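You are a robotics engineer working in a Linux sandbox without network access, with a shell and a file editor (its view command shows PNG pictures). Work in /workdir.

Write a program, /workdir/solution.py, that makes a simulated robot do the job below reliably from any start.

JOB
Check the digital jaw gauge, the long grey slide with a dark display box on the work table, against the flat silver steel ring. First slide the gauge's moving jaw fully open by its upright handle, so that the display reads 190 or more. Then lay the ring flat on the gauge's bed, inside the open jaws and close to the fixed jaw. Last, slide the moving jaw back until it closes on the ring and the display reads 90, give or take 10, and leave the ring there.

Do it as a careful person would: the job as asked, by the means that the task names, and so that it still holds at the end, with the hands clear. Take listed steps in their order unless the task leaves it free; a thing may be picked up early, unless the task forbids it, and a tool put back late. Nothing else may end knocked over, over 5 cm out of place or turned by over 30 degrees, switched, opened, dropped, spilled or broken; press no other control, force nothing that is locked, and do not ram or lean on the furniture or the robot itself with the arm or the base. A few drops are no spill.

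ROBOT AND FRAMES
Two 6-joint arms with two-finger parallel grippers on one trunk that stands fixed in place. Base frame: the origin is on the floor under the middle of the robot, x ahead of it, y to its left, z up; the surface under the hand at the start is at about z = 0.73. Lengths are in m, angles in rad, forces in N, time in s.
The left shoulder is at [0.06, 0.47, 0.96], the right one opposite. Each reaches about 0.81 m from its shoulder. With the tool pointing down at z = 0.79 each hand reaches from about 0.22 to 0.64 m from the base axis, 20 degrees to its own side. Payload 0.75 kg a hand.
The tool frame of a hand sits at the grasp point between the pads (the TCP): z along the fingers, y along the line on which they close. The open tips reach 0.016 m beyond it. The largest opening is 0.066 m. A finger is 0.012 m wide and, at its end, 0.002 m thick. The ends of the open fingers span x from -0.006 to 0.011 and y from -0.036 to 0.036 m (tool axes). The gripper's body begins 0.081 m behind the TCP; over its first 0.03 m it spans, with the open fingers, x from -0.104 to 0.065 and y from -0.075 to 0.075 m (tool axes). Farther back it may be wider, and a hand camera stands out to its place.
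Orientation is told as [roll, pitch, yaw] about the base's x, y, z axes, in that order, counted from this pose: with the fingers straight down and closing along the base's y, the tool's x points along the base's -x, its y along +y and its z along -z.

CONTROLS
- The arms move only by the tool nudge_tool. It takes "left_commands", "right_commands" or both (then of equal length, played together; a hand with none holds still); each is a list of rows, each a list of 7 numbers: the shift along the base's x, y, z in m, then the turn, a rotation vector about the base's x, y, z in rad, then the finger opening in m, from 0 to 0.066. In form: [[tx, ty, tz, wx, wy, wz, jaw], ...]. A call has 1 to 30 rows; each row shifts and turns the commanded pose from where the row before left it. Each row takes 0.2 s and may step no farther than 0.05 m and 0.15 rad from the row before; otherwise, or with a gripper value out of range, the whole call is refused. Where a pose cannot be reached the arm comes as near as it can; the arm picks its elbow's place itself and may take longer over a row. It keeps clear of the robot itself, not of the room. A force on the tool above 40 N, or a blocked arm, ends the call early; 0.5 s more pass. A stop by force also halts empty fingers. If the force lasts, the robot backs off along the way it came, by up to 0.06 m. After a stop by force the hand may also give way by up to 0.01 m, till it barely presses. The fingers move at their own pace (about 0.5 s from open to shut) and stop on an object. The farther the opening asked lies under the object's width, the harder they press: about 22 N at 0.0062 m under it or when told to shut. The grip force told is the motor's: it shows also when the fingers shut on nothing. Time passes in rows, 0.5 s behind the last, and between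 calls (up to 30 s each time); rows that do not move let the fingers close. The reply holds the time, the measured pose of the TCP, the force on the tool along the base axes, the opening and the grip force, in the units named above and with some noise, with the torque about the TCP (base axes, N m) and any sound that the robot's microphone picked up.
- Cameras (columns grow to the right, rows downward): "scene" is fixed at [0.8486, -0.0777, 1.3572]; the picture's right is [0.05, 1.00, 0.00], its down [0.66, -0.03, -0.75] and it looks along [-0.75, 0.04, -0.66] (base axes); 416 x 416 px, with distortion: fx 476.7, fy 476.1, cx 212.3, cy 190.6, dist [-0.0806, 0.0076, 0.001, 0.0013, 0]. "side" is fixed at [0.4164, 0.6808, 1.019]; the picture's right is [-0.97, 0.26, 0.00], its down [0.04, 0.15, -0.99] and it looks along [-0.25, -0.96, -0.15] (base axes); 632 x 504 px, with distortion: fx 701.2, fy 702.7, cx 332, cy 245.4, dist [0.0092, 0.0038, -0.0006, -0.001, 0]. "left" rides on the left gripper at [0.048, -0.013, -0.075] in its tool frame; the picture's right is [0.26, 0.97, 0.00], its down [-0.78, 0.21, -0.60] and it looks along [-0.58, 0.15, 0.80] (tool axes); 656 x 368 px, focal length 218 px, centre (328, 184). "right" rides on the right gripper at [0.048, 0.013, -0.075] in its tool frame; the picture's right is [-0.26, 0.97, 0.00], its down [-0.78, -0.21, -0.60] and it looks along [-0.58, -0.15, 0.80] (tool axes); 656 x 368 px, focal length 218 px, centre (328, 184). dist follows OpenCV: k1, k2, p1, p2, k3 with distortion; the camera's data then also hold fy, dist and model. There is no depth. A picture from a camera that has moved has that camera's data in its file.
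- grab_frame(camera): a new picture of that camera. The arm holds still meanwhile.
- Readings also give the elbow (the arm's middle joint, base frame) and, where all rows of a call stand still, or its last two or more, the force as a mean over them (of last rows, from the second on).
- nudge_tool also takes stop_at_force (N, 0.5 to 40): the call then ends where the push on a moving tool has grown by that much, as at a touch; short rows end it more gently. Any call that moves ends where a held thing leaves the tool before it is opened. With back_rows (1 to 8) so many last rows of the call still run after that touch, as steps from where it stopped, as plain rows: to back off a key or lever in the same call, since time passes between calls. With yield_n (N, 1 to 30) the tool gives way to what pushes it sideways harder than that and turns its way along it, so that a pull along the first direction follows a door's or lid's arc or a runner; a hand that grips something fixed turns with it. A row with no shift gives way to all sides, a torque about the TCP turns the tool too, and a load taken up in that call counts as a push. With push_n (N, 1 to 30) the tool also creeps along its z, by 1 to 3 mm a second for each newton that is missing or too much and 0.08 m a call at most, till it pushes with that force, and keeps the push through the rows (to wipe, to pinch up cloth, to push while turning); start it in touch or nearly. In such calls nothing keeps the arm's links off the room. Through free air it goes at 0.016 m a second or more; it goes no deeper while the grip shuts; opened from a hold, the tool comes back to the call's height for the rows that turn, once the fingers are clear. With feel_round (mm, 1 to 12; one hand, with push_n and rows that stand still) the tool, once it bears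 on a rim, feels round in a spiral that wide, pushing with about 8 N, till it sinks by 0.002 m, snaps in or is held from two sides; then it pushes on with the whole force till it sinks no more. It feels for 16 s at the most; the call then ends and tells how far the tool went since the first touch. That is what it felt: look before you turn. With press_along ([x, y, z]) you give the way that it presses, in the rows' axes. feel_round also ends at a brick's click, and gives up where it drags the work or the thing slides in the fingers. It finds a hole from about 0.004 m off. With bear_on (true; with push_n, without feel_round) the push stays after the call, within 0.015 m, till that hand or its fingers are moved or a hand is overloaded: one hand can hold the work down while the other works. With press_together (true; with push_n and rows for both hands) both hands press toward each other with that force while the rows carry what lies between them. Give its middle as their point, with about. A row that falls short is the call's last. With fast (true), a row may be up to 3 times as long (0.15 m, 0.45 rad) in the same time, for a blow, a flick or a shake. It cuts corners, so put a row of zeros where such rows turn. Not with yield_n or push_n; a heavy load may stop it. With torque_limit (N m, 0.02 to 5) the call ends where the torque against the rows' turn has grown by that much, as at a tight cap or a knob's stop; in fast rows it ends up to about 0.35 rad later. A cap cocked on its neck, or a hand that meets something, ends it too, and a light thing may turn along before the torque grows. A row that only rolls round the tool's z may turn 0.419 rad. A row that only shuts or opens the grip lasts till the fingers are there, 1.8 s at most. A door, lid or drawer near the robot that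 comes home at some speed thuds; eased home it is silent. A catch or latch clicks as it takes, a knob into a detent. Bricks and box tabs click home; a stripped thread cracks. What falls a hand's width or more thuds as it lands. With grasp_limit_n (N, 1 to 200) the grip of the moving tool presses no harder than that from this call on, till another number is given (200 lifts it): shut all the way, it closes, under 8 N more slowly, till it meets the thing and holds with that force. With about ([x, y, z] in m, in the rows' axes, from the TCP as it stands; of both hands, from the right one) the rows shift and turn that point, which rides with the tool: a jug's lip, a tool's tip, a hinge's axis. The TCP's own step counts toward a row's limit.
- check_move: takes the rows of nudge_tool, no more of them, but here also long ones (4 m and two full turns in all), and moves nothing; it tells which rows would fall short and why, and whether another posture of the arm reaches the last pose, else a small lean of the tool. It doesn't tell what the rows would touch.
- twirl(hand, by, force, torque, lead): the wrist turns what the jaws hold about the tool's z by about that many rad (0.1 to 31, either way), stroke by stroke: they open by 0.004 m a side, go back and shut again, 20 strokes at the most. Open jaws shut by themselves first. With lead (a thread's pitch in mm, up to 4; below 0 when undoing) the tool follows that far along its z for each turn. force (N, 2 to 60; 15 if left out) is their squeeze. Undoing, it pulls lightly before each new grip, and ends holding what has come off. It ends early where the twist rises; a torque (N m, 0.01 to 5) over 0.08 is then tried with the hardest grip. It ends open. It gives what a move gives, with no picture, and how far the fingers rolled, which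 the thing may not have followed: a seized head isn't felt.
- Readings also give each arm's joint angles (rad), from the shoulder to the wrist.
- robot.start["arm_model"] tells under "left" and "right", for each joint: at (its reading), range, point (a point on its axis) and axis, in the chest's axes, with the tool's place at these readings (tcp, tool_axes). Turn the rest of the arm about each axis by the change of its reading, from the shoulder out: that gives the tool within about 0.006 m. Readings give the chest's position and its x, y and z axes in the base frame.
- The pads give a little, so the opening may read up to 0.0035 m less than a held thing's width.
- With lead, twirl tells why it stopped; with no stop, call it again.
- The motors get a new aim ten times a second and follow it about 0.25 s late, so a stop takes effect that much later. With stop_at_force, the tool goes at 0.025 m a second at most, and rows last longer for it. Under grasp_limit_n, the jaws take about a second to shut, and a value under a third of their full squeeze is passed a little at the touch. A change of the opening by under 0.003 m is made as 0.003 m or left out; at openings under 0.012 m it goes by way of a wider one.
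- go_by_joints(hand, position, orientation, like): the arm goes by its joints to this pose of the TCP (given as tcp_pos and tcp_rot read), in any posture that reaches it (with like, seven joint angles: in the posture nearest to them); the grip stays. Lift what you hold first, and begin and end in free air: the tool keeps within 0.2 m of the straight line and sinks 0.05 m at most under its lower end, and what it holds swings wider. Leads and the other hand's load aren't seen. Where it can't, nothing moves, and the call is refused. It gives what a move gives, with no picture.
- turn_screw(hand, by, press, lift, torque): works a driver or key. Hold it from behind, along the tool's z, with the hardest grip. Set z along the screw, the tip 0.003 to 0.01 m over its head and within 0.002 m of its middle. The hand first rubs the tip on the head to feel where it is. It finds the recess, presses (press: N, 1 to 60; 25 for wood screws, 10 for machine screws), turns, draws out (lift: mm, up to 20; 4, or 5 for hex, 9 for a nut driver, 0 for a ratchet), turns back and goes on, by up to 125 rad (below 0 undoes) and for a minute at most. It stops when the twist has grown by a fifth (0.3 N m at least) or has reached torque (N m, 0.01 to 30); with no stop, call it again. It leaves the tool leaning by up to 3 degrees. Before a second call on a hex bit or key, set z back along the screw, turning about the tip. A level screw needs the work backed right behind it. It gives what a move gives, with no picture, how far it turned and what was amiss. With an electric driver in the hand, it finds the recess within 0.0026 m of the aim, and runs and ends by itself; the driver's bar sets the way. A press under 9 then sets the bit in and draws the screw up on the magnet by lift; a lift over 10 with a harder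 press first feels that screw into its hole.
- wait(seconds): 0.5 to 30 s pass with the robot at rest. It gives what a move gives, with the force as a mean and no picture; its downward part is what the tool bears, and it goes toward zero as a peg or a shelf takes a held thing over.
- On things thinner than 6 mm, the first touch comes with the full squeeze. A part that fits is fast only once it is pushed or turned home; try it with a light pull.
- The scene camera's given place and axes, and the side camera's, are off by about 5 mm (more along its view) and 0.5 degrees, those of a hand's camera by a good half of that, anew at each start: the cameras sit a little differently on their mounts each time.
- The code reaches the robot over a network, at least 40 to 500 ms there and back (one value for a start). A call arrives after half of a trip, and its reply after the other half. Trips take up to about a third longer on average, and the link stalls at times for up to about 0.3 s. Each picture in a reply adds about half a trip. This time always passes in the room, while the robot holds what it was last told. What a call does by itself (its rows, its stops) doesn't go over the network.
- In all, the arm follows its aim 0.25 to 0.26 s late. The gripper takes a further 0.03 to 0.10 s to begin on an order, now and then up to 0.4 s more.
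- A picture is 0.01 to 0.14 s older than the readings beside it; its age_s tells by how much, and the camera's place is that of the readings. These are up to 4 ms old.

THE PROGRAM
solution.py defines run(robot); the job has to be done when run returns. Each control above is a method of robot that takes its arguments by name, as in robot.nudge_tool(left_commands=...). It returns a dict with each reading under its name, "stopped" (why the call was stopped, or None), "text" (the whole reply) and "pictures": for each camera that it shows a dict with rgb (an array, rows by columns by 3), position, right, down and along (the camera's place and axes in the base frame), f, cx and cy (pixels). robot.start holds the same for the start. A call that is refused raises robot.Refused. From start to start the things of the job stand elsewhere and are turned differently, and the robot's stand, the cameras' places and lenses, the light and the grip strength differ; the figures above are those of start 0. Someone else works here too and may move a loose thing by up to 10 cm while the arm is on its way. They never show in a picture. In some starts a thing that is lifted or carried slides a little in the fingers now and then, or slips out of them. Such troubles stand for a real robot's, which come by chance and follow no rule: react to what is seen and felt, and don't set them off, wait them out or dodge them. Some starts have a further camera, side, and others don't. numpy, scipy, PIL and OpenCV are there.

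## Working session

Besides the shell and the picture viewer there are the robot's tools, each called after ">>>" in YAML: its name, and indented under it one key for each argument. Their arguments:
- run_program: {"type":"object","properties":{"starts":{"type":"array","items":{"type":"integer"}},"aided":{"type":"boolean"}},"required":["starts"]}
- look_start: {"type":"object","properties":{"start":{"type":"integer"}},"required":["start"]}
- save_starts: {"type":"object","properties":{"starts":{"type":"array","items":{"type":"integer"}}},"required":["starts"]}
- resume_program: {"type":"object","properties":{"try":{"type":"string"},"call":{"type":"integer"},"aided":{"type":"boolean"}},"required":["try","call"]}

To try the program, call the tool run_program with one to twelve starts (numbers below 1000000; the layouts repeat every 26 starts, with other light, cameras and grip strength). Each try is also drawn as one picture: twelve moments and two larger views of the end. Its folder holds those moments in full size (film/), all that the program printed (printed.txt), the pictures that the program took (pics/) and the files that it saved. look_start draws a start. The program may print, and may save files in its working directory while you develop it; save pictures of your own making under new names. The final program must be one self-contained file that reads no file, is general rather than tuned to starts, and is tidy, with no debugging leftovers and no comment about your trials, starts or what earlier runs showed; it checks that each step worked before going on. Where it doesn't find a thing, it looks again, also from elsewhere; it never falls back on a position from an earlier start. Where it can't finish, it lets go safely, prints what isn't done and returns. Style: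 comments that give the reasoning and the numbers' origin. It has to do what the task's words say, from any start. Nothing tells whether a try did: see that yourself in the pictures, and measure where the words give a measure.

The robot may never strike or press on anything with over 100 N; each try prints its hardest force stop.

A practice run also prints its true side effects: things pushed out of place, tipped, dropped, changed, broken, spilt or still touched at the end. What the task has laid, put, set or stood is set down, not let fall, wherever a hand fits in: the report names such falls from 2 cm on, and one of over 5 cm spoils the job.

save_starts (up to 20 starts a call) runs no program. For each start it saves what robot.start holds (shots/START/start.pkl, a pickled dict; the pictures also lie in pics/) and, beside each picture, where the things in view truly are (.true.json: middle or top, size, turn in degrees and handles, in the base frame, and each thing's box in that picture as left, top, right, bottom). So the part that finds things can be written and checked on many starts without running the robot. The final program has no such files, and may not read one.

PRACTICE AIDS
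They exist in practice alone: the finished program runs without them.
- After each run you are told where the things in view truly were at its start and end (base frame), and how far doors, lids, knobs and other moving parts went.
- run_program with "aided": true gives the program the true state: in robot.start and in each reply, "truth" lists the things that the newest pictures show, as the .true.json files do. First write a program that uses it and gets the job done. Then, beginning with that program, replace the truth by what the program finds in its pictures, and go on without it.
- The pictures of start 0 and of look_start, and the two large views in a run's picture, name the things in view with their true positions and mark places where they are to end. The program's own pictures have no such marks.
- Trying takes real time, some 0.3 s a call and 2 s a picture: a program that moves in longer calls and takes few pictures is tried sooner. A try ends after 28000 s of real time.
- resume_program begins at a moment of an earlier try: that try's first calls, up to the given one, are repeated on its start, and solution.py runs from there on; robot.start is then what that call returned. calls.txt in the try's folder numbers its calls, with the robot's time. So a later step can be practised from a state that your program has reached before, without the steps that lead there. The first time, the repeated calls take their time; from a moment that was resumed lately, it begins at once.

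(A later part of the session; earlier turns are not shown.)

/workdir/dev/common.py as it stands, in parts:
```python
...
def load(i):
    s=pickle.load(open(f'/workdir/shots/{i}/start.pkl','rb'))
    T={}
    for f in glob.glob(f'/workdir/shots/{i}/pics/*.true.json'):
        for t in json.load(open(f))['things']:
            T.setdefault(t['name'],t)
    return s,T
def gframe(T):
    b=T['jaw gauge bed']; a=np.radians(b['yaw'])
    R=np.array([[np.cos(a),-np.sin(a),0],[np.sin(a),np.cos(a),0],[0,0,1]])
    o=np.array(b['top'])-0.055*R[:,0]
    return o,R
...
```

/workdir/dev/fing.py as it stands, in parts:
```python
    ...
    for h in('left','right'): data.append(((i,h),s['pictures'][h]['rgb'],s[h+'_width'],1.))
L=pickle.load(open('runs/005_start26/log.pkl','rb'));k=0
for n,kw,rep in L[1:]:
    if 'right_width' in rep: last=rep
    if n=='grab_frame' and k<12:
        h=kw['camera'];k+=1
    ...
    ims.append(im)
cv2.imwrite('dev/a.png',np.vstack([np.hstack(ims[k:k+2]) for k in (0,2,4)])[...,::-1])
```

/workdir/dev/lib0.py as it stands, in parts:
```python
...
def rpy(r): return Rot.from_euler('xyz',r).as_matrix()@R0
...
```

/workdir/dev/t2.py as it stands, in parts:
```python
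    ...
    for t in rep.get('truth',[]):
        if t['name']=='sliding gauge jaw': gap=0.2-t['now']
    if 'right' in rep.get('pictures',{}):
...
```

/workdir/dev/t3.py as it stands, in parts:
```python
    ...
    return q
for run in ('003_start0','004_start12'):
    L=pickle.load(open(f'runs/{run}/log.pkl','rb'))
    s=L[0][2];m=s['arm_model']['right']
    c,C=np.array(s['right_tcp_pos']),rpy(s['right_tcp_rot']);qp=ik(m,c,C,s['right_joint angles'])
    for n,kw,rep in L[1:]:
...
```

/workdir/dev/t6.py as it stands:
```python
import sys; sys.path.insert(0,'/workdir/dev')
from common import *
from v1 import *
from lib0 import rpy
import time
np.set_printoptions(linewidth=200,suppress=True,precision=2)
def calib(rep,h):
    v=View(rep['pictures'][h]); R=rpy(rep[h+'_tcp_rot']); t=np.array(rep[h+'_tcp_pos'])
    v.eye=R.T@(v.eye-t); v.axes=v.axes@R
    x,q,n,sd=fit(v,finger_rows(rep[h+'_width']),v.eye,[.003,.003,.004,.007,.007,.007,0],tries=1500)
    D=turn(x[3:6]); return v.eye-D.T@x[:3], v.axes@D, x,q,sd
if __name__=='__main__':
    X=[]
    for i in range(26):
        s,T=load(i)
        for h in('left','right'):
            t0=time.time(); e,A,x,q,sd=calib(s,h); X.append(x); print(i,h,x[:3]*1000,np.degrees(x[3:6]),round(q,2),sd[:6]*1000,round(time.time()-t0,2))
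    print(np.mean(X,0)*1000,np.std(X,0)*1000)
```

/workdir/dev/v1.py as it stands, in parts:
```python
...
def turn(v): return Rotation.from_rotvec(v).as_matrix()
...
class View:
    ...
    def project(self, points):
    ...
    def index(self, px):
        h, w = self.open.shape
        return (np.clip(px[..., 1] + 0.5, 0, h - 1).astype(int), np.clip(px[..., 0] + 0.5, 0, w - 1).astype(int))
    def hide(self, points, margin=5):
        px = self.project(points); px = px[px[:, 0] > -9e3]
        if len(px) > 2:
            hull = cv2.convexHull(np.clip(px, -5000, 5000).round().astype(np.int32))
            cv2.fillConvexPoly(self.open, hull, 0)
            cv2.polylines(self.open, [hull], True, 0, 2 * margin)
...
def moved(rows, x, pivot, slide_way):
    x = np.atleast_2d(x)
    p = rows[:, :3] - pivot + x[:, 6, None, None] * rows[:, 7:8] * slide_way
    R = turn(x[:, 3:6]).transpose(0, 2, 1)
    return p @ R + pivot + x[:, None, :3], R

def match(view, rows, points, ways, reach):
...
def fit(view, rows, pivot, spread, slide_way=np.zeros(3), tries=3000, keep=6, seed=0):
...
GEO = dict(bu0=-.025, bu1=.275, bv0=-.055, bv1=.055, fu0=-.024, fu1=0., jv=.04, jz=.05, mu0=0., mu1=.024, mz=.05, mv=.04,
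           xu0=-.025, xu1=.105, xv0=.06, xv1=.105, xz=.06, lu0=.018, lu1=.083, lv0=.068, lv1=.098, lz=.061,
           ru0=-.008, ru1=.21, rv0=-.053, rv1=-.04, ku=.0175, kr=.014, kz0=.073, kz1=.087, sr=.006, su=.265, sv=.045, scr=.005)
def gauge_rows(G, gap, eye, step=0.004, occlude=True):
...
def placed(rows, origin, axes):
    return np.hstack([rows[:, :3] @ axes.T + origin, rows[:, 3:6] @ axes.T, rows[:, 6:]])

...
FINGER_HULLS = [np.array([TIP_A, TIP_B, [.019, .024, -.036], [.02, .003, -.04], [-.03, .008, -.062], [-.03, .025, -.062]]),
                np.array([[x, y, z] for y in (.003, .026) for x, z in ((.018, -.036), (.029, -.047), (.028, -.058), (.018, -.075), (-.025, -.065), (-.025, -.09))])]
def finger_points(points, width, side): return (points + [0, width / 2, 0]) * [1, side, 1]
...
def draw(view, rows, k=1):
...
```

```bash
cd /workdir; cat > dev/geo.py <<'E'
import sys; sys.path.insert(0,'/workdir/dev')
from common import *
from v1 import *
from t6 import calib
from lib0 import rpy
import time
np.set_printoptions(linewidth=200,suppress=True,precision=1)
def handview(pic,rep,h,cal):
    v=View(pic); R=rpy(rep[h+'_tcp_rot']); t=np.array(rep[h+'_tcp_pos'])
    v.eye=t+R@cal[0]; v.axes=cal[1]@R.T; v.tcp=t
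    for side in(1,-1):
        for H in FINGER_HULLS: v.hide(finger_points(H,rep[h+'_width'],side)@R.T+t)
    return v
items=[]
for run in ('003_start0','004_start12','005_start26'):
    L=pickle.load(open(f'runs/{run}/log.pkl','rb')); s=L[0][2]; cal={h:calib(s,h) for h in('left','right')}
    o,A=gframe({t['name']:t for t in s['truth']}); gap=.01; k=0
    for n,kw,rep in L:
        if 'right_width' in rep: last=rep
        for t in rep.get('truth',[]):
            if t['name']=='sliding gauge jaw': gap=0.2-t['now']
        if n=='grab_frame' and kw['camera'] in cal:
            h=kw['camera']; k+=1
            if run[2]=='4' and k>9 or run[2]=='5' and k<13: continue
            items.append(dict(v=handview(rep['pictures'][h],last,h,cal[h]),o=o,A=A,gap=gap,hand=h,name=f'{run}_{k}',q=last[h+'_joint angles']))
for i in range(26):
    s,T=load(i); o,A=gframe(T)
    for c in('scene','side'): items.append(dict(v=View(s['pictures'][c]),o=o,A=A,gap=.01,hand=None,name=f'{i}{c}'))
    if i<12:
        for h in('left','right'): items.append(dict(v=handview(s['pictures'][h],s,h,calib(s,h)),o=o,A=A,gap=.01,hand=h,name=f'{i}{h}',q=s[h+'_joint angles']))
G=dict(GEO); keys=list(G)
def spread(it): return np.array([.007]*3+[.045]*3+[0] if it['hand'] else [.005]*3+[.008]*3+[0])
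def pivot(it): return it['v'].tcp if it['hand'] else it['v'].eye
def rows_for(it,G,x,step,occ=True):
    D=turn(x[3:6]); eye=D.T@(it['v'].eye-pivot(it)-x[:3])+pivot(it)
    return placed(gauge_rows(G,it['gap'],it['A'].T@(eye-it['o']),step,occ),it['o'],it['A'])
for rnd in range(5):
    Hs=np.eye(len(keys))/.003**2; bs=np.zeros(len(keys))
    for it in items:
        v=it['v']; step=.004 if it['hand'] else .006
        if rnd<3 or 'x' not in it:
            rows=rows_for(it,G,it.get('x',np.zeros(7)),step)
            it['x'],it['ql'],it['n'],_=fit(v,rows,pivot(it),spread(it))
        if it['ql']<.35 or it['n']<60: continue
        x=it['x']; full=rows_for(it,G,x,step,False); vis=rows_for(it,G,x,step)
        keep=np.array([ (np.abs(vis[:,:6]-r[:6]).sum(1)<1e-9).any() for r in full]); rows=full[keep]
        p,R=moved(rows,x+np.vstack([np.zeros(7),1e-5*np.eye(7)]),pivot(it),it['A'][:,0]); reach=(6,5,4,3,2.5)[rnd]
        px,n,miss,good,seen=match(v,rows,p[0],rows[:,3:6]@R[0],reach)
        J=((v.project(p[1:])-px)*n).sum(-1).T/1e-5
        K=[]
        for k in keys:
            f=rows_for(it,dict(G,**{k:G[k]+1e-7}),x,step,False)
            K.append(((v.project(moved(f[keep],x,pivot(it),0)[0][0])-px)*n).sum(-1)/1e-7 if len(f)==len(full) else np.zeros(len(rows)))
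        K=np.array(K).T; w=good/(1+(miss/(.4*reach))**2)/4
        sp=np.maximum(spread(it),1e-6); Hx=J.T@(w[:,None]*J)+np.diag(sp**-2); bx=J.T@(w*miss)-x/sp**2; C=K.T@(w[:,None]*J)
        Hs+=K.T@(w[:,None]*K)-C@np.linalg.solve(Hx,C.T); bs+=K.T@(w*miss)-C@np.linalg.solve(Hx,bx)
        it['sol']=(Hx,bx,C)
    for k in ('fu1',): Hs[keys.index(k),keys.index(k)]+=1e12
    d=np.linalg.solve(Hs,bs)
    for k,e in zip(keys,d): G[k]+=e+1e-6*np.random.rand()
    for it in items:
        if 'sol' in it: Hx,bx,C=it.pop('sol'); it['x']=it['x']+np.linalg.solve(Hx,bx-C.T@d)
    print(rnd,np.mean([it['ql'] for it in items]),{k:round(float(G[k])*1000,1) for k in keys},flush=True)
for it in items:
    if it['hand']:
        x=it['x']; print(it['name'],it['hand'],round(it['ql'],2),it['n'],'shift',-x[:3]*1000,'twist',-np.degrees(x[3:6]),np.round(np.array(it['q'])[[0,1,3,4,5,6]],1))
print([round(float(it['ql']),2) for it in items if not it['hand']])
ims=[]
for it in [items[k] for k in (2,3,5,9,11,13,15,20)]:
    rows=rows_for(it,G,it['x'],.003); p,R=moved(rows,it['x'],pivot(it),0); rows[:,:3]=p[0]; ims.append(draw(it['v'],rows,1.2))
cv2.imwrite('dev/a.png',np.vstack([np.hstack(ims[k:k+2]) for k in range(0,8,2)])[...,::-1])
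E
time python3 dev/geo.py
```

```text
0 0.5511282477072228 {'bu0': -23.4, 'bu1': 275.3, 'bv0': -55.2, 'bv1': 54.7, 'fu0': -23.9, 'fu1': 0.0, 'jv': 39.6, 'jz': 48.8, 'mu0': 0.6, 'mu1': 24.6, 'mz': 48.9, 'mv': 39.9, 'xu0': -24.8, 'xu1': 104.6, 'xv0': 59.1, 'xv1': 102.9, 'xz': 61.5, 'lu0': 16.2, 'lu1': 84.0, 'lv0': 66.9, 'lv1': 96.2, 'lz': 62.6, 'ru0': -9.8, 'ru1': 210.3, 'rv0': -54.9, 'rv1': -40.8, 'ku': 17.4, 'kr': 13.3, 'kz0': 70.8, 'kz1': 86.6, 'sr': 5.9, 'su': 266.1, 'sv': 47.1, 'scr': 4.1}
1 0.61888211728432 {'bu0': -22.5, 'bu1': 274.4, 'bv0': -55.0, 'bv1': 54.0, 'fu0': -23.7, 'fu1': 0.0, 'jv': 39.1, 'jz': 47.7, 'mu0': 0.9, 'mu1': 24.7, 'mz': 48.1, 'mv': 39.4, 'xu0': -24.2, 'xu1': 104.4, 'xv0': 57.4, 'xv1': 100.3, 'xz': 62.6, 'lu0': 15.3, 'lu1': 85.0, 'lv0': 65.1, 'lv1': 93.2, 'lz': 63.9, 'ru0': -9.6, 'ru1': 210.4, 'rv0': -55.1, 'rv1': -40.9, 'ku': 17.3, 'kr': 13.1, 'kz0': 69.3, 'kz1': 85.2, 'sr': 5.8, 'su': 265.4, 'sv': 46.5, 'scr': 4.1}
2 0.6571831291431796 {'bu0': -22.3, 'bu1': 274.5, 'bv0': -55.2, 'bv1': 54.0, 'fu0': -23.7, 'fu1': 0.0, 'jv': 39.3, 'jz': 47.4, 'mu0': 1.0, 'mu1': 24.9, 'mz': 47.8, 'mv': 39.4, 'xu0': -23.9, 'xu1': 104.5, 'xv0': 56.5, 'xv1': 99.6, 'xz': 62.9, 'lu0': 15.4, 'lu1': 85.4, 'lv0': 64.2, 'lv1': 92.3, 'lz': 64.3, 'ru0': -9.4, 'ru1': 210.7, 'rv0': -55.3, 'rv1': -41.1, 'ku': 17.4, 'kr': 13.1, 'kz0': 69.0, 'kz1': 84.5, 'sr': 5.8, 'su': 265.6, 'sv': 46.3, 'scr': 4.1}
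3 0.6571831291431796 {'bu0': -22.2, 'bu1': 274.5, 'bv0': -55.3, 'bv1': 53.9, 'fu0': -23.6, 'fu1': 0.0, 'jv': 39.4, 'jz': 47.3, 'mu0': 1.0, 'mu1': 24.9, 'mz': 47.6, 'mv': 39.4, 'xu0': -23.7, 'xu1': 104.5, 'xv0': 56.1, 'xv1': 99.4, 'xz': 62.8, 'lu0': 15.4, 'lu1': 85.5, 'lv0': 63.9, 'lv1': 92.0, 'lz': 64.4, 'ru0': -9.5, 'ru1': 210.7, 'rv0': -55.4, 'rv1': -41.1, 'ku': 17.4, 'kr': 13.1, 'kz0': 68.9, 'kz1': 83.9, 'sr': 5.8, 'su': 265.6, 'sv': 46.2, 'scr': 4.1}
4 0.6571831291431796 {'bu0': -22.2, 'bu1': 274.5, 'bv0': -55.2, 'bv1': 54.0, 'fu0': -23.6, 'fu1': 0.0, 'jv': 39.4, 'jz': 47.4, 'mu0': 1.0, 'mu1': 24.9, 'mz': 47.6, 'mv': 39.4, 'xu0': -23.7, 'xu1': 104.5, 'xv0': 56.0, 'xv1': 99.4, 'xz': 62.9, 'lu0': 15.4, 'lu1': 85.6, 'lv0': 63.9, 'lv1': 91.9, 'lz': 64.4, 'ru0': -9.5, 'ru1': 210.8, 'rv0': -55.4, 'rv1': -41.0, 'ku': 17.4, 'kr': 13.2, 'kz0': 69.0, 'kz1': 83.2, 'sr': 5.8, 'su': 265.7, 'sv': 46.2, 'scr': 4.1}
003_start0_1 right 0.63 89 shift [-8.4 -1.9 -0.4] twist [ 5.5  1.6 -5.5] [ 0.9  0.2  1.6 -0.3  0.8  0.6]
003_start0_2 right 0.72 346 shift [ 1.1 -2.8  0.3] twist [ 5.4  3.8 -7. ] [ 0.9  0.2  1.9 -0.6  0.5  0.9]
003_start0_3 right 0.68 357 shift [ 1.6 -3.4  0.4] twist [ 5.4  3.6 -7.3] [ 0.9  0.4  1.9 -0.6  0.4  1. ]
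003_start0_4 right 0.67 340 shift [ 1.6 -4.1  0.7] twist [ 5.3  3.6 -7.6] [ 0.9  0.5  1.8 -0.7  0.4  1. ]
003_start0_5 right 0.68 292 shift [ 1.4 -4.2  0.7] twist [ 5.4  3.6 -7.5] [ 0.9  0.5  1.8 -0.7  0.4  1. ]
003_start0_6 right 0.64 279 shift [-1.5 -2.9 -0. ] twist [ 5.5  3.3 -6. ] [ 1.1  1.   0.9 -0.5  0.9  1. ]
003_start0_7 right 0.65 292 shift [-1.8 -3.5  0.7] twist [ 5.4  3.7 -6. ] [ 1.1  0.9  1.  -0.5  0.8  1. ]
003_start0_8 right 0.62 448 shift [-0.7 -2.9  0.3] twist [ 4.9  4.3 -6.3] [ 1.2  0.7  1.2 -0.5  0.9  1. ]
004_start12_1 right 0.73 558 shift [-2.4  8.8 -0.7] twist [ 1.9 -1.1 -0.2] [0.9 0.3 1.3 0.  1.5 0.7]
004_start12_2 right 0.7 534 shift [-3.   7.6 -0.8] twist [ 1.8 -1.3 -0.3] [0.9 0.5 1.3 0.  1.3 0.6]
004_start12_3 right 0.64 492 shift [-3.3  7.8 -0.9] twist [ 2.1 -1.3 -0. ] [ 0.9  0.7  1.  -0.1  1.4  0.7]
004_start12_4 right 0.66 450 shift [-2.9  6.6 -0.9] twist [ 1.6 -1.9 -0.2] [0.7 0.7 1.2 0.  1.3 0.5]
004_start12_5 right 0.71 554 shift [-2.5  6.3 -0.3] twist [ 1.  -2.1 -0.2] [ 0.6  0.4  1.5  0.   1.3 -0.6]
004_start12_6 right 0.69 588 shift [-3.1  6.9 -1.7] twist [ 1.3 -2.1  0.1] [ 0.7  0.7  1.2 -0.   1.4 -0.8]
004_start12_7 right 0.68 487 shift [-3.4  6.4 -3.5] twist [ 1.5 -1.8 -0.6] [0.7 0.7 1.  0.1 1.7 0.5]
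004_start12_8 right 0.66 310 shift [-4.6  8.2  0.2] twist [ 2.1 -0.8 -0.1] [1.  0.6 1.3 0.  1.3 0.8]
004_start12_9 right 0.6 237 shift [-5.4  8.6  0.1] twist [ 1.8 -0.9 -0.3] [ 1.   0.7  1.4 -0.   1.1  0.8]
005_start26_13 left 0.62 546 shift [ 3.5  2.3 -0.3] twist [ 1.4  0.4 -1.7] [ 1.   0.8  0.6 -0.   1.8  1.3]
005_start26_14 left 0.61 451 shift [ 2.9  0.7 -0.1] twist [ 1.9  0.5 -1.7] [0.9 0.6 1.1 0.  1.4 0.9]
005_start26_15 left 0.69 398 shift [2.1 0.7 0.2] twist [ 2.   0.2 -1.5] [ 0.9  0.7  1.1 -0.1  1.2  0.4]
005_start26_16 left 0.57 431 shift [ 2.8  2.1 -1.3] twist [ 2.  -0.  -1.5] [ 1.   0.8  0.9 -0.2  1.1  0.6]
005_start26_17 left 0.68 462 shift [2.2 1.1 1. ] twist [ 1.3  0.4 -1.9] [ 0.8  0.7  1.2  0.   1.3 -0.4]
005_start26_18 left 0.67 424 shift [1.9 3.5 0.1] twist [ 1.3  0.1 -1.8] [ 0.9  1.   0.8  0.1  1.4 -0.5]
005_start26_19 left 0.8 325 shift [3.2 1.9 1.7] twist [ 1.2  1.2 -1.8] [ 0.8  0.8  1.  -0.1  1.5 -0.5]
005_start26_20 left 0.64 435 shift [1.5 0.7 2.3] twist [ 1.7  0.3 -1.6] [ 0.9  0.7  1.  -0.2  1.6 -1.2]
0left left 0.57 491 shift [ 3.9 -0.1  1.3] twist [ 1.7  0.7 -1.7] [0.9 0.3 1.3 0.  1.5 0.9]
0right right 0.68 440 shift [-4.6  2.6  0.5] twist [ 2.9  0.9 -7.3] [ 0.6  0.3  1.5 -0.   1.4  0.6]
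1left left 0.66 210 shift [ 1.5 -0.2  4.1] twist [0.3 0.9 1.9] [1.  0.6 1.  0.  1.6 1. ]
1right right 0.74 469 shift [ 0.3  0.2 -1.2] twist [-0.2  0.1  1. ] [0.3 0.1 1.5 0.  1.5 0.3]
2left left 0.67 366 shift [2.5 0.8 2.6] twist [ 2.1 -0.3 -1.4] [0.9 0.4 1.3 0.  1.5 0.9]
2right right 0.6 418 shift [0.7 0.1 0.8] twist [0.7 0.8 0.4] [0.7 0.1 1.7 0.  1.4 0.7]
3left left 0.67 371 shift [ 1.7 -4.6  2.9] twist [-1.5  0.6 -2. ] [0.9 0.4 1.2 0.  1.5 0.9]
3right right 0.72 452 shift [ 2.4 -0.8 -2. ] twist [-3.2 -1.4 -0.6] [0.5 0.2 1.4 0.  1.6 0.5]
4left left 0.73 159 shift [ 0.3 -0.6 -0.6] twist [3.2 3.  2.9] [1.1 0.6 0.8 0.  1.8 1.1]
4right right 0.65 494 shift [0.3 2.2 0.2] twist [ 1.4  0.6 -2.4] [0.4 0.1 1.6 0.  1.5 0.4]
5left left 0.78 304 shift [2.  1.  0.2] twist [-1.  -0.2 -0.7] [ 0.  -0.2  2.1  0.   1.2  0. ]
5right right 0.75 83 shift [-4.4  3.3  7.5] twist [-0.5 -2.9  5.5] [1.2 0.9 0.5 0.  1.7 1.2]
6left left 0.65 553 shift [ 5.3 -5.3  0.1] twist [ 2.  -2.6 -5.5] [0.8 0.4 1.3 0.  1.5 0.8]
6right right 0.73 387 shift [ 0.1 -9.  -1.2] twist [-1.2  3.5 -0.9] [0.8 0.3 1.4 0.  1.4 0.8]
7left left 0.67 238 shift [ 0.7 -1.4  5.9] twist [-0.9  2.2  2.5] [0.9 0.3 1.3 0.  1.6 0.9]
7right right 0.66 401 shift [ 3.  -2.   0.1] twist [-1.3  0.7  0.3] [0.7 0.1 1.5 0.  1.6 0.7]
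8left left 0.63 529 shift [1.6 1.7 1.9] twist [0.9 1.4 2.5] [0.9 0.2 1.4 0.  1.6 0.9]
8right right 0.72 467 shift [-0.3 -2.5 -1.6] twist [ 0.3  2.4 -2.1] [0.9 0.3 1.3 0.  1.6 0.9]
9left left 0.69 188 shift [-0.5 -6.8  4.4] twist [-0.4 -1.1  1.4] [0.9 0.3 1.4 0.  1.5 0.9]
9right right 0.69 419 shift [ 6.6 -4.9 -0.8] twist [-5.1 -0.9  1.5] [0.7 0.2 1.6 0.  1.4 0.7]
10left left 0.6 475 shift [ 0.8 -3.5 -0.2] twist [ 0.5 -1.2  0.6] [0.8 0.6 1.1 0.  1.5 0.8]
10right right 0.76 440 shift [ 3.5 -2.6 -1.5] twist [-2.6 -0.3  1. ] [0.7 0.2 1.4 0.  1.6 0.7]
11left left 0.78 283 shift [ 2.8  1.7 -0.1] twist [ 1.9 -0.2  2.6] [0.9 0.5 1.  0.  1.7 0.9]
11right right 0.72 409 shift [-0.6 -0.3 -1.1] twist [ 3.3  2.9 -2.3] [ 0.5  0.2  1.5 -0.   1.5  0.5]
[0.69, 0.67, 0.67, 0.56, 0.63, 0.62, 0.66, 0.58, 0.68, 0.66, 0.68, 0.65, 0.66, 0.66, 0.69, 0.53, 0.65, 0.7, 0.6, 0.65, 0.66, 0.61, 0.66, 0.64, 0.66, 0.48, 0.69, 0.57, 0.66, 0.68, 0.65, 0.52, 0.69, 0.69, 0.68, 0.58, 0.65, 0.58, 0.68, 0.64, 0.67, 0.66, 0.66, 0.66, 0.64, 0.63, 0.67, 0.48, 0.67, 0.57, 0.67, 0.65]
real	2m2.645s
user	1m56.967s
sys	0m5.838s
```

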